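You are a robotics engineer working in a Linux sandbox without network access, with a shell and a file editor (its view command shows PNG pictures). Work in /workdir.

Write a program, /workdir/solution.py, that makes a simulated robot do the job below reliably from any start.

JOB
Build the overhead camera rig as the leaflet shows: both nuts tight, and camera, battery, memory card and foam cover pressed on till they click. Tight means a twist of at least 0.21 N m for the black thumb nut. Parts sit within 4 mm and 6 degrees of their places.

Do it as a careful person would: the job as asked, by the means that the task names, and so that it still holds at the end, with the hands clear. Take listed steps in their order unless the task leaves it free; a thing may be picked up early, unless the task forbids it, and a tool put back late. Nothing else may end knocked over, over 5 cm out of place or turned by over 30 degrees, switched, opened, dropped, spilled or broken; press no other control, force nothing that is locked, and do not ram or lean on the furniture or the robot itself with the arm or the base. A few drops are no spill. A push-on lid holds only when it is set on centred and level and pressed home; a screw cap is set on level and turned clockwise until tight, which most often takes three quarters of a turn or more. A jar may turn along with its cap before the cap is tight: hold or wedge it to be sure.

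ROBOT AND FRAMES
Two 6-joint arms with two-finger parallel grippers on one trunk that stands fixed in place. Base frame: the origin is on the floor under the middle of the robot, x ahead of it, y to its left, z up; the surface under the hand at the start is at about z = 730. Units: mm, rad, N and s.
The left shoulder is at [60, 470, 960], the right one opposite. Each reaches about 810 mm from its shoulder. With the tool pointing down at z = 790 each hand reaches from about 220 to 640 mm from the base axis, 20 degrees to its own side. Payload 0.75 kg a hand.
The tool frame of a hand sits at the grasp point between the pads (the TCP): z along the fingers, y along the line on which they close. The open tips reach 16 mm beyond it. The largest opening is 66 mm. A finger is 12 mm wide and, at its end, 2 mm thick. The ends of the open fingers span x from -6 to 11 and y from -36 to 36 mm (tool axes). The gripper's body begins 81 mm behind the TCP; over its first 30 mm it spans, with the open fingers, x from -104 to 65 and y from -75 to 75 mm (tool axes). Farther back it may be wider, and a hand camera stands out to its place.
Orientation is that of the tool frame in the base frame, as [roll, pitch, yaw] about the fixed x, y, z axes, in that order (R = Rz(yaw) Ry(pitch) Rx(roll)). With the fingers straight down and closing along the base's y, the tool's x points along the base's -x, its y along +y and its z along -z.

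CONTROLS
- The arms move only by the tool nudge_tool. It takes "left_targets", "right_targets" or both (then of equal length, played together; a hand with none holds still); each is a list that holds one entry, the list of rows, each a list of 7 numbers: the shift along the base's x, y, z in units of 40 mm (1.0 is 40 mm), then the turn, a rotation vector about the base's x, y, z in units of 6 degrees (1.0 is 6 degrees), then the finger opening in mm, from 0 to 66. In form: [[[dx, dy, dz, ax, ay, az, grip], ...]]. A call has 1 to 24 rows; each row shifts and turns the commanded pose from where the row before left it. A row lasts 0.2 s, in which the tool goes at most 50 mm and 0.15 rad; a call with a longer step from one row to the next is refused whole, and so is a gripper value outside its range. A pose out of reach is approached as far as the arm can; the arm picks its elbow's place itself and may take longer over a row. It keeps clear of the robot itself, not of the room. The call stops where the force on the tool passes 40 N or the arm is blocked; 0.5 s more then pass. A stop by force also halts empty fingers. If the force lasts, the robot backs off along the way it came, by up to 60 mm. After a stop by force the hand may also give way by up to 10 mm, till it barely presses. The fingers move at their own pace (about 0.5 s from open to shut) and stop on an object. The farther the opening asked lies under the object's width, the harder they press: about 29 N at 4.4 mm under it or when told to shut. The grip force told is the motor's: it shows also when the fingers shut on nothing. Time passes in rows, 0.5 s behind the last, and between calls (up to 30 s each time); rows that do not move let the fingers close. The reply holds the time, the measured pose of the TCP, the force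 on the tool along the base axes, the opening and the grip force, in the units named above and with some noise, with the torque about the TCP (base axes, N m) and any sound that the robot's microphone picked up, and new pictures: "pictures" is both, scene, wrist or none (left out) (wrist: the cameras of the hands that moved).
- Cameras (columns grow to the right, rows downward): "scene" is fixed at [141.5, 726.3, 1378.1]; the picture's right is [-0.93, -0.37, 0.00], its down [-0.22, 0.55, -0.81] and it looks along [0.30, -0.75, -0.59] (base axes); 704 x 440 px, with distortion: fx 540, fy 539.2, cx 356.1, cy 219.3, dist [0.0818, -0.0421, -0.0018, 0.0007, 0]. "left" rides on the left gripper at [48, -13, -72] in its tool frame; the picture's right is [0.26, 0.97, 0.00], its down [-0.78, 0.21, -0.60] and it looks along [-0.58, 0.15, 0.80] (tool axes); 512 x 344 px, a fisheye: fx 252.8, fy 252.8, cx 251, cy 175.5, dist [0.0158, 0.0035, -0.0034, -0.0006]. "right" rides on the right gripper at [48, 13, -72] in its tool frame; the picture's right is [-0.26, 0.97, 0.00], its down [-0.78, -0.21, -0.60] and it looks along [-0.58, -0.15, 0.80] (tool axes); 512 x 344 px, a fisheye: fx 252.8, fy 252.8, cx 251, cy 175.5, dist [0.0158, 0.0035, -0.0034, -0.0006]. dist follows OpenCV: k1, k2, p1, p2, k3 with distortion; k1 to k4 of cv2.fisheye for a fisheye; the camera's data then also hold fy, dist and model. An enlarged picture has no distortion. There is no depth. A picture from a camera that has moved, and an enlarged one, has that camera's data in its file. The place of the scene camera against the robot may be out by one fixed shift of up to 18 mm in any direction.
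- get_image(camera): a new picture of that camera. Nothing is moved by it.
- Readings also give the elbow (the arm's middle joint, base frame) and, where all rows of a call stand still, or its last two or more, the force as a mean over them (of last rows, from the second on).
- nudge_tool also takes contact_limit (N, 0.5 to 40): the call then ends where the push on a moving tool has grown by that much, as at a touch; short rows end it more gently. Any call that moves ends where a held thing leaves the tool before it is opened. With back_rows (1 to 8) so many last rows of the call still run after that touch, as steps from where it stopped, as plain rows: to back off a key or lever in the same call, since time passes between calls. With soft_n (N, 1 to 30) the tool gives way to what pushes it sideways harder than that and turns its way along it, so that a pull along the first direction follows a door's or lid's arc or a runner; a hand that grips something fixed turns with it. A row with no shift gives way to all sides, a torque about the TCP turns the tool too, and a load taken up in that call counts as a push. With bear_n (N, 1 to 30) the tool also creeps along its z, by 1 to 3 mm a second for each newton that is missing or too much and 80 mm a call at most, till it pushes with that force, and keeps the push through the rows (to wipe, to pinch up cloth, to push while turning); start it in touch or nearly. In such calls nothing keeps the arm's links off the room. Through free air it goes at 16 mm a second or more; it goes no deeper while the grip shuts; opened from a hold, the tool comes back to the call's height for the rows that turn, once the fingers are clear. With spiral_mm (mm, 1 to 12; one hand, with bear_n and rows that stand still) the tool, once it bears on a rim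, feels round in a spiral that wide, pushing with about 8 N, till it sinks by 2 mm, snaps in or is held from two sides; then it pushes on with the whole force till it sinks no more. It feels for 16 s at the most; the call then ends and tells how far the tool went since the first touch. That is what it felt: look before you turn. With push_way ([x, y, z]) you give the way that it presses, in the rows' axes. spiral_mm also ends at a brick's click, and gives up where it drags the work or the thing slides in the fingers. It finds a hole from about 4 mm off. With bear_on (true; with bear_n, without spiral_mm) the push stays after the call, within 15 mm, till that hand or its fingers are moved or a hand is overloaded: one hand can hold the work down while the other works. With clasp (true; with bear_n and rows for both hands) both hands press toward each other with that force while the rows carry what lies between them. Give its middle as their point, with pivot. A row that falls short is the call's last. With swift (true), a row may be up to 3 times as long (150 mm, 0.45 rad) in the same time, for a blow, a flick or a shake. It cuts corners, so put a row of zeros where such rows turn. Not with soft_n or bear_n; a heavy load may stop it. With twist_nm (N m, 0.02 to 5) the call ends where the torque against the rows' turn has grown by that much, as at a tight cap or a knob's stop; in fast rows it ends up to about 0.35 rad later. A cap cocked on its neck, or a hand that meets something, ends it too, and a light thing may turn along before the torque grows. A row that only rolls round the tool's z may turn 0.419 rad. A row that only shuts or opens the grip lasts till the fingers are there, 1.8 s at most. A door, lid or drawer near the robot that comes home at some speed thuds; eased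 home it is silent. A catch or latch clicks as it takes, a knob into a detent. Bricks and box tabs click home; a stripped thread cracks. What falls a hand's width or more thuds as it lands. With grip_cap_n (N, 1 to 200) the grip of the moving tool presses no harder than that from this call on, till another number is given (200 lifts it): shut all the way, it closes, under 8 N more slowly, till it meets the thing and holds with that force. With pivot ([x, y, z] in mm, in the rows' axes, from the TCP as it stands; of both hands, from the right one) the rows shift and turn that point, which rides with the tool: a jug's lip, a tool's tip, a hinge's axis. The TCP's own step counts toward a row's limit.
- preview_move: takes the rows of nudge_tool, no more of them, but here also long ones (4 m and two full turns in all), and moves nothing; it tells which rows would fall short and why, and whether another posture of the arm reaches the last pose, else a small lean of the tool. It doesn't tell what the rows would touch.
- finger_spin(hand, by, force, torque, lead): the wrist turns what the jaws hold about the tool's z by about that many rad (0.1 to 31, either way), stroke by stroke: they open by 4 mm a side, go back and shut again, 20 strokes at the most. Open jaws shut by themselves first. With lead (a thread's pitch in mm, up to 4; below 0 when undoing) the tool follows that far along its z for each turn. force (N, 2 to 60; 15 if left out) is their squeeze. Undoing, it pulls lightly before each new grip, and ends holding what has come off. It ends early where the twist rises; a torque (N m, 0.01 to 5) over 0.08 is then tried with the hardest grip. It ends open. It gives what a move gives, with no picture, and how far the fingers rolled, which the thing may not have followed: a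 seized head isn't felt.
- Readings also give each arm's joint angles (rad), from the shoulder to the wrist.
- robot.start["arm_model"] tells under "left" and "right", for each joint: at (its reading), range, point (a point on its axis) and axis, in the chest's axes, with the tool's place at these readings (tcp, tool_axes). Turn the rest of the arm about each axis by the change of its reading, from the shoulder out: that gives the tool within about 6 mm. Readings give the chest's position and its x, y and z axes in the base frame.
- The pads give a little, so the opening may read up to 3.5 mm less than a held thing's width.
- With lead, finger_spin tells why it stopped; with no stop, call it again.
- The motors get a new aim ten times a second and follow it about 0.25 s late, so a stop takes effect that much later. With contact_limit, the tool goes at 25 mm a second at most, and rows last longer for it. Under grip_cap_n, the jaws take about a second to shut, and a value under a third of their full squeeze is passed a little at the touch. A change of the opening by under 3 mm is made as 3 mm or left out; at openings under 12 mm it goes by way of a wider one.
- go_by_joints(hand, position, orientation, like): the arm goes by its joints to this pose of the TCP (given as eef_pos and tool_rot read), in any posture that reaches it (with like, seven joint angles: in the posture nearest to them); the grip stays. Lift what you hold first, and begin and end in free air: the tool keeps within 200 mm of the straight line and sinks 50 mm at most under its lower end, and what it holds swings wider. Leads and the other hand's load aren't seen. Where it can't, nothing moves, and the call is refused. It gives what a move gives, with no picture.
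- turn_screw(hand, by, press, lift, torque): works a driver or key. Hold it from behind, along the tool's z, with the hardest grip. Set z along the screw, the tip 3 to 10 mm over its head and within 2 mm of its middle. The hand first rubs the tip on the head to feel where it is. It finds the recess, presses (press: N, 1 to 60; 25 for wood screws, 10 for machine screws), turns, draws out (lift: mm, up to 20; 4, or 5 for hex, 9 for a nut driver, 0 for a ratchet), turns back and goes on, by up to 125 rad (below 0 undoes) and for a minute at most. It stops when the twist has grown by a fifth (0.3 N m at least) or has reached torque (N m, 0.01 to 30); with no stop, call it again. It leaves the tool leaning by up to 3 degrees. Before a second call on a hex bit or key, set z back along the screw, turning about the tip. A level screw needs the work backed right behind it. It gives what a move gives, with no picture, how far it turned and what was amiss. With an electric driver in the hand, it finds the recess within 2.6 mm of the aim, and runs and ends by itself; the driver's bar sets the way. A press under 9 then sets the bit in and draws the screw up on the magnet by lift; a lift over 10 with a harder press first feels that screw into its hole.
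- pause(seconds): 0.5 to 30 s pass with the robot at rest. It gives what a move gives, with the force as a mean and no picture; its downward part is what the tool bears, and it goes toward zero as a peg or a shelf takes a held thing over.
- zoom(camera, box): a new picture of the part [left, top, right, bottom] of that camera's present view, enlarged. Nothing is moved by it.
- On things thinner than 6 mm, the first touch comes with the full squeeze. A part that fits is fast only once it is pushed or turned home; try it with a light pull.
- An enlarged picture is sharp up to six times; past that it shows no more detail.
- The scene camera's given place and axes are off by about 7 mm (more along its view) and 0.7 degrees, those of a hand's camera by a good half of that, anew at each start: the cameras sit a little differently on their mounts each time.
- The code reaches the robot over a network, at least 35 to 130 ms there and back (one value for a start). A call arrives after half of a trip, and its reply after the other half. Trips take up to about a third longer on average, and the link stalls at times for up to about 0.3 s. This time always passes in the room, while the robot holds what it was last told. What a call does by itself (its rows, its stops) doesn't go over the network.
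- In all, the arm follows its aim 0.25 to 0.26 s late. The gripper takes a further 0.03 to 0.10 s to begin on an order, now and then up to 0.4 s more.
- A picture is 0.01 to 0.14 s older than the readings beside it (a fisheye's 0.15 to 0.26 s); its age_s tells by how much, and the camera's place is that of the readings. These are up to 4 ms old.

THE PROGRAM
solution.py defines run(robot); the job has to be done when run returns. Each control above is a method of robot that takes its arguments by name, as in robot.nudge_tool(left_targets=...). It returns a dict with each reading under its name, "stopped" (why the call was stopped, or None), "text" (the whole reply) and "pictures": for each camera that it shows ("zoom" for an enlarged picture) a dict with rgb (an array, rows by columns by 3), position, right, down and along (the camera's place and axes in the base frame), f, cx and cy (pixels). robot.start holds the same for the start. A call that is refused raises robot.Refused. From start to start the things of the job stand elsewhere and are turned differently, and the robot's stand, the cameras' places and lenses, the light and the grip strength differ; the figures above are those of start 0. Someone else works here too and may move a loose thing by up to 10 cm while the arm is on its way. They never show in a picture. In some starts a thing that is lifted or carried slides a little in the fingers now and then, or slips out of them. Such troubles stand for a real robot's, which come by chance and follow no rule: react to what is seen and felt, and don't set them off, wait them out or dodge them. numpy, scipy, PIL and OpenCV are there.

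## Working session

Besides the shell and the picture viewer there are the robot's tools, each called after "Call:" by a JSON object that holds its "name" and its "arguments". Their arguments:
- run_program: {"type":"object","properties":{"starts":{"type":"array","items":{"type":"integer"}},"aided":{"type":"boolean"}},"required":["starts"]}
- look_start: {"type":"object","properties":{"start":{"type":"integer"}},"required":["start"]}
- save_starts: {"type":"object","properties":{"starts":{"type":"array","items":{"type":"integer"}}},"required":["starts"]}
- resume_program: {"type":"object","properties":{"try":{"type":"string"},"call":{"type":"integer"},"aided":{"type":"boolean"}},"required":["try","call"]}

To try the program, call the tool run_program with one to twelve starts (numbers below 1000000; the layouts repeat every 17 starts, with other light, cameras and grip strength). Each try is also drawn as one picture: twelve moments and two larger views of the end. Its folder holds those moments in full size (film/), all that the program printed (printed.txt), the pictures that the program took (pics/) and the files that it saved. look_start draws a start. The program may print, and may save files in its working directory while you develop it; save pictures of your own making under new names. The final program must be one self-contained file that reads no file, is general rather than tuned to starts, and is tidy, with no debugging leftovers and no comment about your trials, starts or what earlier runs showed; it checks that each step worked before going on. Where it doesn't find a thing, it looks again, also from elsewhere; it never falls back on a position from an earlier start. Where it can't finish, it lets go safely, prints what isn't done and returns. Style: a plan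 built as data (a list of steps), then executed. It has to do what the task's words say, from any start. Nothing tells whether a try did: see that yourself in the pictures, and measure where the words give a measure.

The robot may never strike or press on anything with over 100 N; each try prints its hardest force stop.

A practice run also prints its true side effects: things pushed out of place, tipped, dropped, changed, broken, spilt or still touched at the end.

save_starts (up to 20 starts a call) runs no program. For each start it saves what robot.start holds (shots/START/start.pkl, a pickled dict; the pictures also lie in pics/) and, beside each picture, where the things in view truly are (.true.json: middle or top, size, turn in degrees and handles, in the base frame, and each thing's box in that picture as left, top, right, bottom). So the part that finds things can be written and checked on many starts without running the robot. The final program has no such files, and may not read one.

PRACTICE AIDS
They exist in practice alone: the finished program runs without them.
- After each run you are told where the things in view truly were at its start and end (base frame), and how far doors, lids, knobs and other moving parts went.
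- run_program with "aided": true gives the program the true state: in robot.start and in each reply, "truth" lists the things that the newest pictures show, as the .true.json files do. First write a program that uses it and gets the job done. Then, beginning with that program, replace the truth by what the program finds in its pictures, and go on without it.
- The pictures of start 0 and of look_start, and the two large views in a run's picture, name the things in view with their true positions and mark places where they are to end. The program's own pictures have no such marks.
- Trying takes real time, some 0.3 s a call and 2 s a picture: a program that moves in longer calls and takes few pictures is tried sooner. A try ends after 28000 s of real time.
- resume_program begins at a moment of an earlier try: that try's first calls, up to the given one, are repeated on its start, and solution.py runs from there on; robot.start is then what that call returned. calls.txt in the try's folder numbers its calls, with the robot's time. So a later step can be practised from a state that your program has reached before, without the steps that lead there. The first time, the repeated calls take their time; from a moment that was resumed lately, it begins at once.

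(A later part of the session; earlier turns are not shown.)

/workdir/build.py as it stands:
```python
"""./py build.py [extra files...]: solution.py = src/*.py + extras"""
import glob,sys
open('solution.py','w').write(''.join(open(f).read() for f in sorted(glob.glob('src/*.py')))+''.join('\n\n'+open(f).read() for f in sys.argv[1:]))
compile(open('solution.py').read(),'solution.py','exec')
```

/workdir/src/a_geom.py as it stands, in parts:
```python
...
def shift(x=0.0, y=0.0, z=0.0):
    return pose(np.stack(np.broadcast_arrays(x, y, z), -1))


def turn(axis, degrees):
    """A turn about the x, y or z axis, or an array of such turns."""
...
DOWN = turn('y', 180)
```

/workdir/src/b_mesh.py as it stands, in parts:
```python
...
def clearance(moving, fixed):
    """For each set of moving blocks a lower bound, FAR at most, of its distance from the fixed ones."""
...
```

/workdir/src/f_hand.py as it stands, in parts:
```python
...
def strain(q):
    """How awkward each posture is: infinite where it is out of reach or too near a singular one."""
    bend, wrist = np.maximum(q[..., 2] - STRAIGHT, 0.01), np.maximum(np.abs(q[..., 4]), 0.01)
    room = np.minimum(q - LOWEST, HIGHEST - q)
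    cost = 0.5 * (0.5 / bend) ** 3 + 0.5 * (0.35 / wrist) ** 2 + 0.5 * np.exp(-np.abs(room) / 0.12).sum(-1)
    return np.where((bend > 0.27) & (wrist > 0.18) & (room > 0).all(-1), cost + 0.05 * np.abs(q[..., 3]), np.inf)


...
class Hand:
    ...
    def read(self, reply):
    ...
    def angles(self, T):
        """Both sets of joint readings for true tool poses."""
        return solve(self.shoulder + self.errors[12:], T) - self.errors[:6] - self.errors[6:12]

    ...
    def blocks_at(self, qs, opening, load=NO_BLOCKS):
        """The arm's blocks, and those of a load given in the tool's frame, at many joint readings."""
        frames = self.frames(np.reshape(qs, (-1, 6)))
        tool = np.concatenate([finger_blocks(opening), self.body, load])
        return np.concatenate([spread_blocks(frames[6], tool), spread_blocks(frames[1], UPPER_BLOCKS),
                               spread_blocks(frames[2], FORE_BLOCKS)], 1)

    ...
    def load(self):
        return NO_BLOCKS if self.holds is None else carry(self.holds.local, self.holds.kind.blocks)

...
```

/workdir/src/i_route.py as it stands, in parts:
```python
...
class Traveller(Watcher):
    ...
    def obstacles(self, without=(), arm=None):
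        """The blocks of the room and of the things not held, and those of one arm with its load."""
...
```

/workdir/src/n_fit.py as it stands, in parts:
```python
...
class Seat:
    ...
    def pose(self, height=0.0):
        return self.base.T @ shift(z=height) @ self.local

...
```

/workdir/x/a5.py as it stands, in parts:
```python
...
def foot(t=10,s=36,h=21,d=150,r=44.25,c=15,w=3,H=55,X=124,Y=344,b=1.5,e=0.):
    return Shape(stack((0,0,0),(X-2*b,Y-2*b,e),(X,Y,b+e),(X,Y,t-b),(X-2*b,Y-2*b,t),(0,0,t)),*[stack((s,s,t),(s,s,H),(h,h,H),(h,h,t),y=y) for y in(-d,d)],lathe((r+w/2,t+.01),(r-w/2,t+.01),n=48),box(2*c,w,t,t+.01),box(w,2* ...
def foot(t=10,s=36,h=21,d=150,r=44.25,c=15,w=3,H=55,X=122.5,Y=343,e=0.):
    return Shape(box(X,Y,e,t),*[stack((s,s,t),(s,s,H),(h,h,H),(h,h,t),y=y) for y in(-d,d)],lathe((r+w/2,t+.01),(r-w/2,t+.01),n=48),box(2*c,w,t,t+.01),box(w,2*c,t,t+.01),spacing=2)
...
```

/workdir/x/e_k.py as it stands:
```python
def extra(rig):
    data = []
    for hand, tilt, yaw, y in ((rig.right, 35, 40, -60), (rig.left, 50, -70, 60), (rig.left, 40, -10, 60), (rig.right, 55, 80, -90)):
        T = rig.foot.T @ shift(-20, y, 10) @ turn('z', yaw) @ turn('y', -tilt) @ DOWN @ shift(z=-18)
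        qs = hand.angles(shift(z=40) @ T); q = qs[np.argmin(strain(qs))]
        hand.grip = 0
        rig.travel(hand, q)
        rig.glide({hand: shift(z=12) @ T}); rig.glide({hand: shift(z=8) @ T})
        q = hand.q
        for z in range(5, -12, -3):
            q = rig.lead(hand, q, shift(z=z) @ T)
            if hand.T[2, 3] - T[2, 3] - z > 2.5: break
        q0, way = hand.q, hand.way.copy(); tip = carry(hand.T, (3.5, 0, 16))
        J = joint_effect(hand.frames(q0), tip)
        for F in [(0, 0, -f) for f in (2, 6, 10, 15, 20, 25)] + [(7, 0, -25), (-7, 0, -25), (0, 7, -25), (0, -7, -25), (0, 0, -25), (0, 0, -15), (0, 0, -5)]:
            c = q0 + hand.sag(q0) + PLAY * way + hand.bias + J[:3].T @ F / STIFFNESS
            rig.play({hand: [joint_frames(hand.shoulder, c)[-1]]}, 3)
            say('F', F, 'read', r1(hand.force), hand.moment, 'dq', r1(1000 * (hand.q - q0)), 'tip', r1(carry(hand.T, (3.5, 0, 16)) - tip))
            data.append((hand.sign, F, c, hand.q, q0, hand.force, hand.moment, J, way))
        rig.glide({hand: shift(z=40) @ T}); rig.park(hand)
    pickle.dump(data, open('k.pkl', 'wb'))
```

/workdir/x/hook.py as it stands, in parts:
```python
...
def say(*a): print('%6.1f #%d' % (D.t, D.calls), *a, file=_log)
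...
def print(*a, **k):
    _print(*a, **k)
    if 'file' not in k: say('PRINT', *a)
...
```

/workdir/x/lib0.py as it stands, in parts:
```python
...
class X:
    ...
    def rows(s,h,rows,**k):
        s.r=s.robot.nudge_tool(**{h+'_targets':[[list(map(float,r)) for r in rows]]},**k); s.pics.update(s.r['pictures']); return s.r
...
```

```bash
cd /workdir && grep -v belief runs/020_start4/log.txt | head -40; ./py x/lag.py runs/020_start4 right 0 999 2>&1 | tail -3; ./py - <<'EOF'
import pickle
r=[x for x in pickle.load(open('runs/020_start4/rows.pkl','rb')) if x[1]!='view']
print(r[-1][1], len(r[-1][2]['right_targets'][0])); print(r[-1][3]); print(r[-2][3]['right_joint angles'])
EOF
```

```text
 156.7 #123 END 3
 165.9 #125     glide r err [-183.1 -198.     4.2   -3.5   -2.8   -7.8] F [1.3 0.7 1.5]
 170.1 #126     glide r err [-185.  -193.3    8.4   -3.3   -3.2   -7.4] F [2.  0.9 2.5]
 178.2 #128     lead z 771.7 err [-187.  -192.6   11.    -3.2   -3.1   -7. ] F [3.3 1.3 5.1] M [-0.09  0.05  0.  ]
 179.8 #129 F (0, 0, -2) read [ 4.7  4.3 -1.2] [-0.03  0.09 -0.01] dq [  -3.3  -78.4  115.3   -7.1 -119.2  106.8] tip [8.2 3.  3.5]
 181.2 #130 F (0, 0, -6) read [ 1.2  1.6 -0.5] [-0.02  0.02 -0.03] dq [  -5.   -79.8  117.1   -7.4 -126.7  107.6] tip [9.7 3.2 3.1]
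 182.5 #131 F (0, 0, -10) read [3.9 3.8 0.8] [-0.03  0.07 -0.03] dq [  -5.4  -80.8  130.    -8.3 -141.9  106.5] tip [ 9.7  2.7 -0.4]
 183.9 #132 F (0, 0, -15) read [1.6 1.7 6.9] [-0.06  0.07 -0.02] dq [  -5.1  -82.6  133.2   -9.7 -147.   106.4] tip [10.1  2.9 -0.7]
 185.3 #133 F (0, 0, -20) read [-0.6  0.5 13.2] [-0.05  0.08  0.01] dq [  -4.   -86.5  139.8  -13.  -155.8  108.2] tip [10.7  3.2 -0.9]
 186.7 #134 F (0, 0, -25) read [-1.5 -0.8 16.9] [-0.09  0.11  0.03] dq [  -3.9  -87.9  140.3  -14.3 -159.6  109. ] tip [11.5  3.6 -0.7]
 188.0 #135 F (7, 0, -25) read [-5.4 -1.1 15.5] [0.01 0.08 0.01] dq [  -2.4  -95.1  144.7  -33.9 -189.7  109. ] tip [18.2  5.1 -0.9]
 189.4 #136 F (-7, 0, -25) read [ 1.5 -2.4 12.5] [ 0.06 -0.15 -0.01] dq [  -8.3  -84.7  134.9    1.9 -154.6  112. ] tip [10.6  4.5 -0.7]
 190.8 #137 F (0, 7, -25) read [-2.2 -5.7 16.4] [-0.14  0.04  0.  ] dq [  -8.3  -88.4  136.1   10.8 -171.7  112.7] tip [12.1  8.3 -0.7]
 192.2 #138 F (0, -7, -25) read [-3.3  1.3 10.6] [ 0.15  0.04 -0.01] dq [   3.   -80.   123.8  -34.7 -151.2  110.8] tip [13.   3.8 -0.6]
 193.5 #139 F (0, 0, -25) read [-0.6 -0.5 16.4] [-0.11  0.06  0.  ] dq [  -4.7  -80.3  124.1  -17.6 -153.7  115.8] tip [13.5  3.9 -0.8]
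 194.9 #140 F (0, 0, -15) read [-3.1 -2.8  0.9] [ 0.03 -0.08 -0.02] dq [  -4.4  -80.7  123.6  -17.6 -150.   113.6] tip [13.   3.7 -0.1]
 196.3 #141 F (0, 0, -5) read [-1.2 -1.2 -0.9] [ 0.03 -0.06 -0.02] dq [  -4.   -77.6  111.4  -17.8 -120.6  113.5] tip [10.7  1.8  3.7]
 200.7 #142     glide r err [-188.3 -187.7   -0.3   -2.8   -3.    -6.6] F [-4.7 -4.6  1.1]
 208.0 #144 Traceback (most recent call last):
  File "solution.py", line 1981, in run
    if 'extra' in globals(): extra(rig)
                             ~~~~~^^^^^
  File "solution.py", line 2007, in extra
    rig.glide({hand: shift(z=40) @ T}); rig.park(hand)
                                        ~~~~~~~~^^^^^^
  File "solution.py", line 1167, in park
    self.drive({hand: path}, hold=0)
    ~~~~~~~~~~^^^^^^^^^^^^^^^^^^^^^^
  File "solution.py", line 952, in drive
    raise Trouble('the %s arm did not get where it was sent' % hand.side)
<run_path>.Trouble: the right arm did not get where it was sent

nudge_tool 7
{'stopped': None, 'time': 208.0, 'left_eef_pos': [339.2, 297.0, 906.0], 'left_tool_rot': [-2.353, -0.209, 3.14], 'left_ft_force': [0.7, 0.5, -0.1], 'left_moment': [0.01, 0.0, 0.0], 'left_gripper_width': 65.7, 'left_grip_force': 0.1, 'left_joint angles': [0.101, 0.115, 0.0, 2.218, 0.918, 1.136, -0.367], 'left_elbow': [152.9, 461.0, 1250.9], 'right_eef_pos': [301.9, -400.2, 1116.6], 'right_tool_rot': [-3.019, -0.155, 3.052], 'right_ft_force': [2.2, 1.4, 0.6], 'right_moment': [-0.05, 0.07, 0.02], 'right_gripper_width': 0.0, 'right_grip_force': 22.7, 'right_joint angles': [0.321, -0.218, 0.0, 1.634, -0.054, 1.918, 0.387], 'right_elbow': [53.0, -472.1, 1265.9], "right joints allow a turn about the tool's z of": [2.618, -3.316], 'chest position': [0.1, 0.0, 959.8], 'chest axes': [[1.0, 0.0, 0.0], [0.0, 1.0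, 0.0], [0.0, 0.0, 1.0]]}
[0.469, 0.106, 0.0, 1.33, -0.141, 2.004, -0.291]
```

```bash
cd /workdir && python3 - <<'EOF'
p='x/e_k.py'; s=open(p).read()
a=s.index("    for hand, tilt"); b=s.index("        hand.grip = 0")
s=s[:a]+'''    for hand, at, off in ((rig.right, (-40, -90), 0), (rig.left, (-40, 70), 30), (rig.right, (-40, -70), 35), (rig.left, (-40, 100), -30)):
        best = None
        for tilt in range(30, 65, 5):
            T = rig.foot.T @ shift(*at, 10)
            T = pose(T[:3, 3]) @ turn('z', off + np.degrees(np.arctan2(*(T[:2, 3] - hand.shoulder[:2])[::-1]))) @ turn('y', -tilt) @ DOWN @ shift(z=-18)
            qs = hand.angles(shift(z=40) @ T); c = strain(hand.angles(T)) + strain(qs)
            if best is None or c.min() < best[0]: best = c.min(), T, qs[np.argmin(c)], tilt
        _, T, q, tilt = best; say(hand.side, best[0], tilt, q)
        if not np.isfinite(best[0]): continue
'''+s[b:]
open(p,'w').write(s)
EOF
./py build.py x/hook.py x/e_k.py
```

```text
(no output)
```

Call:
{"name": "resume_program", "arguments": {"try": "017_start4", "call": 123}}

```text
start 4: the program ran to its end; ended at 157 s after 0 calls; force stops 0; side effects: none; picture: runs/021_start4/film.png
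truly, at the start (base frame, mm): rig foot middle [568.0, -20.0, 769.0], turned -90.0 degrees; rig post middle [638.0, 310.0, 854.0], turned -90.0 degrees; spacer sleeve middle [330.0, 258.0, 760.0], turned -61.0 degrees; light panel middle [517.0, 223.0, 767.0], turned 64.0 degrees; diffuser middle [413.0, 331.0, 778.0], turned -90.0 degrees; rig post middle [638.0, 230.0, 854.0], turned -90.0 degrees; spacer sleeve middle [347.0, 192.0, 760.0], turned -135.0 degrees; light panel middle [542.0, 315.0, 767.0], turned -180.0 degrees; diffuser middle [413.0, 281.0, 778.0], turned -90.0 degrees; camera bridge middle [418.0, -20.0, 769.0], turned -90.0 degrees; camera lens middle [519.0, -246.0, 773.0], turned 2.0 degrees; microphone middle [638.0, -260.0, 784.0], turned -90.0 degrees; black thumb nut middle [367.0, -291.0, 750.0], turned 165.0 degrees; black thumb nut middle [441.0, -396.0, 750.0], turned 151.0 degrees; film camera middle [543.0, -430.0, 760.0], turned 113.0 degrees; camera battery middle [638.0, -360.0, 771.0], turned -90.0 degrees
truly, at the end (base frame, mm): rig foot middle [568.0, -20.0, 769.0], turned -90.0 degrees; rig post middle [638.0, 310.0, 854.0], turned -90.0 degrees; spacer sleeve middle [330.0, 258.0, 760.0], turned -61.0 degrees; light panel middle [517.0, 223.0, 767.0], turned 64.0 degrees; diffuser middle [413.0, 331.0, 778.0], turned -90.0 degrees; rig post middle [638.0, 230.0, 854.0], turned -90.0 degrees; spacer sleeve middle [347.0, 192.0, 760.0], turned -135.0 degrees; light panel middle [542.0, 315.0, 767.0], turned -180.0 degrees; diffuser middle [413.0, 281.0, 778.0], turned -90.0 degrees; camera bridge middle [418.0, -20.0, 769.0], turned -90.0 degrees; camera lens middle [519.0, -246.0, 773.0], turned 2.0 degrees; microphone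 middle [638.0, -260.0, 784.0], turned -90.0 degrees; black thumb nut middle [367.0, -291.0, 750.0], turned 165.0 degrees; black thumb nut middle [441.0, -396.0, 750.0], turned 151.0 degrees; film camera middle [543.0, -430.0, 760.0], turned 113.0 degrees; camera battery middle [638.0, -360.0, 771.0], turned -90.0 degrees
```

```bash
cd /workdir && grep -v belief runs/021_start4/log.txt | cut -c1-170 | head -90
```

```text
 156.7 #123 END 3
 156.7 #123 right inf 30 [ 0.8   1.34  0.21 -0.08  1.09 -0.02]
 156.7 #123 left inf 30 [-0.88  1.34  0.2   0.35  1.19 -0.68]
 156.7 #123 right inf 30 [ 0.69  1.34  0.21  0.28  1.22 -0.78]
 156.7 #123 left inf 30 [-0.75  1.34  0.2  -0.27  1.19  0.63]
```

```bash
cd /workdir && sed -i 's/T = rig.foot.T @ shift(\*at, 10)/T = pose(rig.foot.T[:3, 3]) @ shift(*at, 10)/' x/e_k.py && ./py build.py x/hook.py x/e_k.py
```

```text
(no output)
```

Call:
{"name": "resume_program", "arguments": {"try": "017_start4", "call": 123}}

```text
start 4: the program ran to its end; ended at 175 s after 12 calls; force stops 1, the hardest at 42 N; side effects: og bridge is still touched; picture: runs/022_start4/film.png
truly, at the start (base frame, mm): rig foot middle [568.0, -20.0, 769.0], turned -90.0 degrees; rig post middle [638.0, 310.0, 854.0], turned -90.0 degrees; spacer sleeve middle [330.0, 258.0, 760.0], turned -61.0 degrees; light panel middle [517.0, 223.0, 767.0], turned 64.0 degrees; diffuser middle [413.0, 331.0, 778.0], turned -90.0 degrees; rig post middle [638.0, 230.0, 854.0], turned -90.0 degrees; spacer sleeve middle [347.0, 192.0, 760.0], turned -135.0 degrees; light panel middle [542.0, 315.0, 767.0], turned -180.0 degrees; diffuser middle [413.0, 281.0, 778.0], turned -90.0 degrees; camera bridge middle [418.0, -20.0,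 769.0], turned -90.0 degrees; camera lens middle [519.0, -246.0, 773.0], turned 2.0 degrees; microphone middle [638.0, -260.0, 784.0], turned -90.0 degrees; black thumb nut middle [367.0, -291.0, 750.0], turned 165.0 degrees; black thumb nut middle [441.0, -396.0, 750.0], turned 151.0 degrees; film camera middle [543.0, -430.0, 760.0], turned 113.0 degrees; camera battery middle [638.0, -360.0, 771.0], turned -90.0 degrees
truly, at the end (base frame, mm): rig foot middle [568.0, -20.0, 769.0], turned -90.0 degrees; rig post middle [638.0, 310.0, 854.0], turned -90.0 degrees; spacer sleeve middle [330.0, 258.0, 760.0], turned -61.0 degrees; light panel middle [517.0, 223.0, 767.0], turned 64.0 degrees; diffuser middle [413.0, 331.0, 778.0], turned -90.0 degrees; rig post middle [638.0, 230.0, 854.0], turned -90.0 degrees; spacer sleeve middle [347.0, 192.0, 760.0], turned -135.0 degrees; light panel middle [542.0, 315.0, 767.0], turned -180.0 degrees; diffuser middle [413.0, 281.0, 778.0], turned -90.0 degrees; camera bridge middle [417.0, -19.0, 769.0], turned -90.0 degrees; camera lens middle [520.0, -245.0, 773.0], turned 4.0 degrees; microphone middle [638.0, -260.0, 784.0], turned -90.0 degrees; black thumb nut middle [367.0, -291.0, 750.0], turned 165.0 degrees; black thumb nut middle [441.0, -396.0, 750.0], turned 151.0 degrees; film camera middle [543.0, -430.0, 760.0], turned 113.0 degrees; camera battery middle [638.0, -360.0, 771.0], turned -90.0 degrees
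Traceback (most recent call last):
  File "solution.py", line 1981, in run
    if 'extra' in globals(): extra(rig)
                             ~~~~~^^^^^
  File "solution.py", line 2010, in extra
    rig.play({hand: [joint_frames(hand.shoulder, c)[-1]]}, 3)
    ~~~~~~~~^^^^^^^^^^^^^^^^^^^^^^^^^^^^^^^^^^^^^^^^^^^^^^^^^
  File "solution.py", line 939, in play
    raise Trouble('a move was stopped: %s' % reply['stopped'])
<run_path>.Trouble: a move was stopped: stopped in row 3 (right hand): the force on the tool passed its limit at 42 N (the readings are from after the stop); the commanded pose is now the measured one
```

```bash
cd /workdir && grep -v belief runs/022_start4/log.txt | cut -c8-150 | head -90
```

```text
#123 END 3
#123 right 0.6240863067802804 60 [ 0.68  0.7   1.85 -0.06 -0.44 -0.03]
#125     glide r err [ 3.2  1.9  7.1  0.5 -0.8 -0.2] F [-5.1 -3.9  8.7]
#126     glide r err [ 3.4  2.3 11.4  1.2 -0.8 -0.1] F [-4.8 -4.3 16. ]
#127     lead z 766.0 err [ 5.5  2.7 15.   1.3 -1.2 -0.6] F [-7.7 -7.6 23. ] M [-1.22  1.99  0.32]
#128 F (0, 0, -2) read [-3.6 -2.8 13.7] [-0.68  1.15  0.12] dq [ 1.2  0.1 -1.3  6.2  1.2 -4.7] tip [0.2 0.3 0.2]
#129 F (0, 0, -6) read [-0.8 -1.9 15.2] [-0.8   1.27  0.17] dq [ 0.2 -0.6 -3.3  8.7  9.5 -0.6] tip [ 0.7 -0.4 -0.3]
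#130 F (0, 0, -10) read [-0.1 -0.8 19.3] [-1.01  1.7   0.09] dq [ 0.6  0.6 -7.6 12.8 21.7 -2.3] tip [ 0.7 -0.5 -1.8]
#131 F (0, 0, -15) read [ 3.4  1.8 22.3] [-1.19  1.9  -0.09] dq [-1.9 -0.1 -8.6 13.1 38.3  6.1] tip [ 0.5 -2.4 -4.1]
#132 F (0, 0, -20) read [ 3.8  2.8 27.2] [-1.69  1.96 -0.03] dq [ -0.7   0.4  -8.4  10.9  52.5 -22.4] tip [-1.5 -2.7 -7.1]
#133 F (0, 0, -25) read [ 3.2  2.1 33.1] [-2.24  2.02  0.05] dq [ -1.    0.3  -6.6  -4.3  65.8 -40.5] tip [ -3.9  -3.  -10.1]
#134 F (7, 0, -25) read [-0.2  2.4 34.3] [-2.32  2.05  0.07] dq [  0.6   1.   -6.1   8.9  65.2 -52.9] tip [ -3.9  -3.4 -10.5]
#135   REPLY stopped in row 3 (right hand): the force on the tool passed its limit at 42 N (the readings are from after the stop); the commande
#135 Traceback (most recent call last):
"solution.py", line 1981, in run
'extra' in globals(): extra(rig)
                      ~~~~~^^^^^
"solution.py", line 2010, in extra
.play({hand: [joint_frames(hand.shoulder, c)[-1]]}, 3)
~~~~~^^^^^^^^^^^^^^^^^^^^^^^^^^^^^^^^^^^^^^^^^^^^^^^^^
"solution.py", line 939, in play
se Trouble('a move was stopped: %s' % reply['stopped'])
th>.Trouble: a move was stopped: stopped in row 3 (right hand): the force on the tool passed its limit at 42 N (the readings are from after the
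```

```bash
cd /workdir && python3 - <<'EOF'
p='x/e_k.py'; s=open(p).read()
s=s.replace("for tilt in range(30, 65, 5):","for tilt in range(15, 50, 5):")
s=s.replace("            if best is None","            c = c + 99 * (clearance(hand.blocks_at(hand.angles(T @ shift(z=-12)), 0), rig.obstacles()) < 4) + 99 * (clearance(hand.blocks_at(hand.angles(T), 0)[:, 8:], rig.obstacles()) < 18)\n            if best is None")
s=s.replace("if not np.isfinite(best[0])","if best[0] > 50").replace("(-40, -90), 0)","(-30, -90), 0)").replace("(-40, 70), 30)","(-30, 70), 20)").replace("(-40, -70), 35)","(-30, -70), 30)").replace("(-40, 100), -30)","(-30, 90), -20)")
open(p,'w').write(s)
EOF
./py build.py x/hook.py x/e_k.py
```

```text
(no output)
```

Call:
{"name": "resume_program", "arguments": {"try": "017_start4", "call": 123}}

```text
start 4: the program ran to its end; ended at 276 s after 82 calls; force stops 0; side effects: none; picture: runs/023_start4/film.png
truly, at the start (base frame, mm): rig foot middle [568.0, -20.0, 769.0], turned -90.0 degrees; rig post middle [638.0, 310.0, 854.0], turned -90.0 degrees; spacer sleeve middle [330.0, 258.0, 760.0], turned -61.0 degrees; light panel middle [517.0, 223.0, 767.0], turned 64.0 degrees; diffuser middle [413.0, 331.0, 778.0], turned -90.0 degrees; rig post middle [638.0, 230.0, 854.0], turned -90.0 degrees; spacer sleeve middle [347.0, 192.0, 760.0], turned -135.0 degrees; light panel middle [542.0, 315.0, 767.0], turned -180.0 degrees; diffuser middle [413.0, 281.0, 778.0], turned -90.0 degrees; camera bridge middle [418.0, -20.0, 769.0], turned -90.0 degrees; camera lens middle [519.0, -246.0, 773.0], turned 2.0 degrees; microphone middle [638.0, -260.0, 784.0], turned -90.0 degrees; black thumb nut middle [367.0,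 -291.0, 750.0], turned 165.0 degrees; black thumb nut middle [441.0, -396.0, 750.0], turned 151.0 degrees; film camera middle [543.0, -430.0, 760.0], turned 113.0 degrees; camera battery middle [638.0, -360.0, 771.0], turned -90.0 degrees
truly, at the end (base frame, mm): rig foot middle [568.0, -20.0, 769.0], turned -90.0 degrees; rig post middle [638.0, 310.0, 854.0], turned -90.0 degrees; spacer sleeve middle [330.0, 258.0, 760.0], turned -61.0 degrees; light panel middle [517.0, 223.0, 767.0], turned 64.0 degrees; diffuser middle [413.0, 331.0, 778.0], turned -90.0 degrees; rig post middle [638.0, 230.0, 854.0], turned -90.0 degrees; spacer sleeve middle [347.0, 192.0, 760.0], turned -135.0 degrees; light panel middle [542.0, 315.0, 767.0], turned -180.0 degrees; diffuser middle [413.0, 281.0, 778.0], turned -90.0 degrees; camera bridge middle [418.0, -20.0, 769.0], turned -90.0 degrees; camera lens middle [519.0, -246.0, 773.0], turned 2.0 degrees; microphone middle [638.0, -260.0, 784.0], turned -90.0 degrees; black thumb nut middle [367.0, -291.0, 750.0], turned 165.0 degrees; black thumb nut middle [441.0, -396.0, 750.0], turned 151.0 degrees; film camera middle [543.0, -430.0, 760.0], turned 113.0 degrees; camera battery middle [638.0, -360.0, 771.0], turned -90.0 degrees
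```

```bash
cd /workdir && grep -v "belief\|glide" runs/023_start4/log.txt | cut -c8-150 | head -90
```

```text
#123 END 3
#123 right 0.42679430008680264 20 [ 0.67  0.81  1.2  -0.08  0.8  -0.02]
#127     lead z 773.9 err [-0.9  0.3 -0.3  0.   0.2 -0. ] F [-1.5 -1.4  1.4] M [-0.04  0.03  0.01]
#128     lead z 770.9 err [ 1.2  1.4  3.   0.4 -0.4 -0.1] F [-0.4  0.8  0.7] M [-0.04  0.09 -0.01]
#129 F (0, 0, -2) read [-0.  -0.3  1. ] [-0.03  0.03  0.  ] dq [ 0.4  1.2  0.6 -0.4 -1.8  0.7] tip [-0.2  0.1 -0.8]
#130 F (0, 0, -6) read [-2.2 -1.5  6.2] [ 0.03  0.   -0.01] dq [ 0.5  6.4 -2.1 -0.8  2.7  0.8] tip [-1.  -0.5 -3.4]
#131 F (0, 0, -10) read [1.9 1.4 8.3] [ 0.04  0.07 -0.04] dq [ 0.5  6.5 -3.1 -1.3  5.5 -0.9] tip [-1.2 -0.7 -3.3]
#132 F (0, 0, -15) read [ 3.   2.2 15.5] [ 0.03 -0.03 -0.01] dq [-0.5  6.4 -3.   2.8  5.6 -3.1] tip [-1.2 -0.8 -3.2]
#133 F (0, 0, -20) read [ 4.7  3.8 17.5] [ 0.11 -0.05 -0.04] dq [ 0.4  6.1 -2.6 -1.2  5.4 -1.1] tip [-1.2 -0.8 -3.2]
#134 F (0, 0, -25) read [ 8.7  6.6 20.9] [ 0.13 -0.08  0.02] dq [ 0.6  5.7 -1.8 -2.4  5.2  1.8] tip [-1.3 -0.9 -3.2]
#135 F (7, 0, -25) read [-0.3  3.1 21. ] [-0.07  0.17 -0.01] dq [  3.2   6.2  -2.3 -12.8   4.5   3.6] tip [-1.1 -0.8 -3.3]
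#136 F (-7, 0, -25) read [ 9.8  3.8 24.9] [ 0.11 -0.19  0.01] dq [-1.2  5.7 -7.8  7.9 30.8  2.3] tip [-4.  -2.5 -3. ]
#137 F (0, 7, -25) read [-5.5 -8.6 31.3] [-0.22  0.16  0.02] dq [-3.5  5.7 -5.5 17.8 25.6 -4.1] tip [-3.9 -2.3 -3.4]
#138 F (0, -7, -25) read [ 3.9  7.1 24.3] [ 0.22 -0.06 -0.05] dq [  5.5   4.9  -7.  -20.2  36.4   6.8] tip [-5.  -3.3 -3.1]
#139 F (0, 0, -25) read [ 0.6  0.2 25.7] [-0.08  0.15  0.02] dq [ 1.4  5.6 -7.8 -5.  35.8 -2.5] tip [-4.6 -3.4 -3.2]
#140 F (0, 0, -15) read [-5.8 -4.9 20.8] [-0.21  0.25 -0.01] dq [ 0.5  5.1 -5.6 -1.4 31.5  0.2] tip [-4.5 -3.2 -3.4]
#141 F (0, 0, -5) read [-1.9 -1.3  4.8] [-0.05  0.08 -0.03] dq [ 0.1  6.5 -6.   0.9 18.5 -2. ] tip [-2.5 -1.6 -3.2]
#143 left 0.6208151796257195 30 [-0.8   0.88  1.12  0.37  0.7  -0.65]
#147     lead z 772.6 err [ 0.1 -0.7 -0.3 -0.1 -0.  -0.1] F [-0.1 -0.3  1. ] M [-0.04 -0.05 -0.02]
#148     lead z 769.6 err [ 0.7 -1.7  1.  -0.1 -0.1 -0.2] F [-2.   1.7  0.5] M [0.06 0.   0.02]
#149     lead z 766.6 err [ 1.4 -2.5  3.9 -0.4 -0.4 -0.3] F [-4.   3.4  5.2] M [0.04 0.04 0.03]
#150 F (0, 0, -2) read [-4.   3.8  4.9] [0.03 0.05 0.03] dq [-0.3  1.3 -2.8  0.7  2.1 -2.2] tip [ 0.2 -0.2 -0. ]
#151 F (0, 0, -6) read [-4.8  5.5  9.7] [-0.01  0.   -0.02] dq [  1.8   2.2  -5.4 -10.    2.8   8.7] tip [ 0.5 -0.3 -0.1]
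#152 F (0, 0, -10) read [-2.8  2.3 15.8] [0.13 0.17 0.04] dq [-0.3  3.5 -8.  -2.9  7.9 -0.2] tip [ 0.2 -0.3 -0.1]
#153 F (0, 0, -15) read [ 2.  -1.5 16.9] [-0.07 -0.1  -0.02] dq [-0.3  3.1 -7.6 -1.6  8.6 -3.1] tip [ 0.2 -0.1 -0. ]
#154 F (0, 0, -20) read [ 6.5 -5.4 19.7] [-0.03 -0.1   0.  ] dq [ 1.2  2.2 -6.9 -8.2  8.3 -0.7] tip [0.2 0.2 0.1]
#155 F (0, 0, -25) read [ 6.9 -5.5 24.6] [-0.2  -0.22 -0.06] dq [  2.8   0.8  -5.6 -14.8   7.9   0. ] tip [0.2 0.5 0.3]
#156 F (7, 0, -25) read [ 0.5 -3.4 20.8] [-0.14 -0.01  0.02] dq [  1.8   2.   -8.8 -13.8  13.1   6.6] tip [-0.   0.5  0.3]
#157 F (-7, 0, -25) read [13.  -8.2 26.8] [-0.19 -0.29 -0.06] dq [  5.2   0.   -6.7 -30.2  14.3   7.2] tip [-0.5  1.3  0.1]
#158 F (0, 7, -25) read [  8.4 -11.7  27.3] [-0.29 -0.13 -0.01] dq [-0.3 -2.7 -0.4 -3.7 17.8 -5.7] tip [-1.6  2.3  0.3]
#159 F (0, -7, -25) read [-3.3  7.4 31.7] [ 0.19  0.09 -0.01] dq [  3.8  -1.2  -3.7 -24.1  17.9   2.5] tip [-1.4  2.2 -0.3]
#160 F (0, 0, -25) read [ 3.9 -2.8 22.9] [-0.17 -0.16 -0.03] dq [  3.7  -2.6  -2.7 -25.2  19.    5.1] tip [-1.7  2.3  0.1]
#161 F (0, 0, -15) read [-5.3  5.4 21.6] [0.02 0.04 0.  ] dq [  0.3   1.1  -8.3 -12.5  24.6   4.6] tip [-1.6  1.9 -0.2]
#162 F (0, 0, -5) read [-5.6  4.9  9.8] [0.1  0.06 0.03] dq [ -0.1   5.6 -13.1  -7.1  11.7   8.4] tip [ 0.4 -0.7 -0.1]
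#164 right 0.4933830699221112 25 [ 0.61  0.85  1.14  0.26  0.82 -0.82]
#168     lead z 773.3 err [ 0.   0.   0.6 -0.   0.1  0.1] F [-3.6 -2.7  1.2] M [-0.08  0.06  0.05]
#169     lead z 770.3 err [ 2.3  1.1  3.3  0.4 -0.6 -0. ] F [-0.2  0.1  1. ] M [-0.04  0.04  0.01]
#170 F (0, 0, -2) read [0.  0.2 1.3] [-0.06  0.03  0.02] dq [-0.   1.3 -1.  -0.6  2.3  1.2] tip [-0.4 -0.2 -0.6]
#171 F (0, 0, -6) read [-1.8 -0.6  6.5] [ 0.08 -0.06 -0.06] dq [ 0.8  3.6 -0.3 -4.6  1.6  2.2] tip [-0.9 -0.6 -2.4]
#172 F (0, 0, -10) read [-0.5 -0.2 10.8] [ 0.01 -0.04 -0.02] dq [ 0.5  3.2  0.5 -3.3  1.5 -5.6] tip [-1.  -0.7 -2.4]
#173 F (0, 0, -15) read [ 2.3  2.9 14.3] [ 0.08 -0.08 -0.03] dq [  0.7   3.    0.3  -3.9   2.4 -10.5] tip [-1.1 -0.7 -2.3]
#174 F (0, 0, -20) read [ 5.6  5.3 18.8] [0.01 0.02 0.03] dq [ 0.6  2.7  0.9 -4.2  1.8 -9.5] tip [-1.1 -0.8 -2.3]
#175 F (0, 0, -25) read [ 4.   4.8 20.9] [ 0.14 -0.1  -0.04] dq [  2.3   4.1  -6.8 -19.4  18.1  -4.9] tip [-2.1 -1.8 -2.1]
#176 F (7, 0, -25) read [-6.2 -0.3 28.9] [-0.04  0.22 -0.05] dq [  3.4   3.7  -4.8 -23.2  13.2  -1.5] tip [-1.8 -1.7 -2.5]
#177 F (-7, 0, -25) read [12.8  7.2 27.3] [ 0.11 -0.27 -0.03] dq [-0.2  4.2 -5.2 -8.9 18.8 -8.4] tip [-2.4 -2.  -2.3]
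#178 F (0, 7, -25) read [ 1.7 -2.3 23.6] [-0.09 -0.03  0.03] dq [-2.6  4.8 -4.4  1.9 17.6 -5.4] tip [-2.1 -1.9 -2.4]
#179 F (0, -7, -25) read [ 2.9  8.  24.8] [ 0.2  -0.08 -0.05] dq [  3.5   4.2  -9.2 -30.7  27.7  -4.5] tip [-3.1 -2.9 -2.4]
#180 F (0, 0, -25) read [ 5.   4.1 24. ] [-0.02  0.04  0.07] dq [  0.8   5.1  -9.3 -20.8  28.2  -1.8] tip [-2.9 -3.  -2.6]
#181 F (0, 0, -15) read [-2.  -1.5 17.8] [-0.14  0.16  0.06] dq [ -0.6   5.2  -8.3 -14.9  26.2   2.1] tip [-2.6 -3.  -2.6]
#182 F (0, 0, -5) read [-3.2 -2.5 11. ] [-0.05  0.03  0.01] dq [-1.9 -0.6  7.8 -0.5  4.8 -0.5] tip [-2.3 -2.7 -2.6]
#184 left 0.5396101496616041 25 [-0.65  0.87  1.11 -0.2   0.79  0.52]
#188     lead z 773.3 err [-0.6  0.8  0.1 -0.   0.1  0.1] F [-0.2  1.2  1.8] M [ 0.01 -0.05  0.03]
#189     lead z 770.3 err [-1.1  0.7  0.6  0.1  0.3  0.1] F [-5.   3.5  3.2] M [ 0.02 -0.01 -0.05]
#190     lead z 767.3 err [-0.6  0.1  3.2 -0.1  0.2  0. ] F [-3.9  2.3  2.7] M [0.08 0.07 0.  ]
#191 F (0, 0, -2) read [-2.6  2.3  4.5] [ 0.01 -0.04  0.01] dq [ 0.6  1.3 -2.2 -4.  -0.9  1.6] tip [ 0.5 -0.5  0.1]
#192 F (0, 0, -6) read [-0.5  0.4  9.6] [ 0.06  0.1  -0.01] dq [ 0.7  0.5 -0.3 -3.1 -3.7  2.1] tip [ 0.8 -0.3  0.1]
#193 F (0, 0, -10) read [ 1.1 -1.  12.6] [0.05 0.06 0.04] dq [ 0.2  0.7 -1.6  0.6 -1.6  0.5] tip [ 0.7 -0.2  0.2]
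#194 F (0, 0, -15) read [ 3.7 -2.5 15.8] [-0.13 -0.12  0.03] dq [ 0.2  0.  -0.5  0.5 -2.   0.7] tip [ 0.6 -0.1  0.3]
#195 F (0, 0, -20) read [ 6.7 -5.8 20.7] [-0.15 -0.16  0.04] dq [-1.2  0.2 -2.6  8.5  2.7 -0.4] tip [0.3 0.2 0.4]
#196 F (0, 0, -25) read [ 9.7 -7.7 24.7] [-0.16 -0.16  0.01] dq [-0.7 -1.2  0.5  6.8  1.4  3.4] tip [0.  0.6 0.3]
#197 F (7, 0, -25) read [-3.1 -0.9 27.6] [0.01 0.17 0.01] dq [-4.7 -0.7 -0.8 24.  -0.1 -6.7] tip [ 0.1  0.4 -0. ]
#198 F (-7, 0, -25) read [10.3 -4.8 25.8] [-0.1  -0.25  0.05] dq [  1.    0.7 -10.3   7.8  37.5  -4.3] tip [-3.3  2.7  0.2]
#199 F (0, 7, -25) read [ 3.9 -7.9 31. ] [-0.11  0.08  0.08] dq [ -5.9   0.1 -10.8  35.2  35.4 -10.1] tip [-3.4  2.4  0.1]
#200 F (0, -7, -25) read [ 0.3  5.  30.4] [ 0.2   0.13 -0.05] dq [ 2.9 -4.   3.6 -4.5 18.5 -4.1] tip [-2.9  2.7  0. ]
#201 F (0, 0, -25) read [ 1.6 -0.9 30. ] [-0.06 -0.07  0.11] dq [-0.6 -4.3  2.1  9.8 20.5 -7.1] tip [-3.2  2.6  0.1]
#202 F (0, 0, -15) read [-0.6  1.  20.7] [0.1  0.05 0.01] dq [-1.1 -5.   4.5  9.7 16.4 -5.4] tip [-3.2  2.4  0.1]
#203 F (0, 0, -5) read [-6.   5.2 10.9] [ 0.05 -0.02 -0.01] dq [-1.2 -2.9  0.8  8.6 15.2 -8.6] tip [-2.4  1.5  0.2]
```

```bash
cd /workdir && cat > x/k.py <<'EOF'
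from dev import *
D=pickle.load(open('runs/023_start4/k.pkl','rb'))
rows=[]
for i,(sg,F,c,q,q0,Fr,M,J,way) in enumerate(D):
    if i%13 in (0,11,12): continue
    rows.append((i//13, c-q, -J[:3].T@Fr/1000, J[:3].T@np.array(F)/1000, np.sign(J[:3].T@np.array(F)), way))
for j in range(6):
    A=np.array([np.r_[r[2][j], np.eye(4)[r[0]]] for r in rows]); y=np.array([1000*r[1][j] for r in rows])
    x=np.linalg.lstsq(A,y,rcond=None)[0]; B=A.copy(); B[:,0]=y; x2=np.linalg.lstsq(B,A[:,0],rcond=None)[0]
    print(j,'K',1000/x[0],1000*x2[0],'off',x[1:],'res',np.std(y-A@x),'range',np.ptp(A[:,0]), 'way', [r[5][j] for r in rows[::10]], 'tau', np.array([r[3][j] for r in rows[4::10]]))
EOF
./py x/k.py
```

```text
0 K 85.45100667347906 83.5842949424064 off [-2.15 -1.21  0.78  0.17] res 2.1943142098306385 range 5.020360191560695 way [np.float64(0.0), np.float64(0.0), np.float64(0.0), np.float64(0.0)] tau [0. 0. 0. 0.]
1 K 327.01660426149977 306.5556830659161 off [-11.79  -4.41  -8.58 -11.82] res 3.749968865002064 range 17.78680481921611 way [np.float64(1.0), np.float64(1.0), np.float64(1.0), np.float64(1.0)] tau [15.09 16.01 15.37 15.61]
2 K 287.49348723652645 247.18958817027146 off [ -3.36 -17.81  -4.01  -6.13] res 4.880494372405418 range 13.516918933023026 way [np.float64(0.0), np.float64(-1.0), np.float64(0.0), np.float64(0.0)] tau [8.38 9.03 8.51 8.68]
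3 K 64.6755680655111 42.549197101771405 off [ 1.88  4.12  4.24 -3.97] res 4.539429051299692 range 3.604756522232404 way [np.float64(0.0), np.float64(1.0), np.float64(1.0), np.float64(-1.0)] tau [ 0.01 -0.94 -1.1   0.78]
4 K 142.88543108318126 94.47709135451882 off [-4.09  2.71 -5.21 -6.05] res 6.98191312554064 range 5.703433859112638 way [np.float64(-1.0), np.float64(-1.0), np.float64(-1.0), np.float64(-1.0)] tau [1.81 2.1  1.54 1.84]
5 K 3.8567970304545387 1.4288774645619509 off [-2.06 -1.98  0.28  4.23] res 3.5884915435873865 range 0.05517672269220161 way [np.float64(0.0), np.float64(-1.0), np.float64(0.0), np.float64(0.0)] tau [-0.  0.  0.  0.]
```

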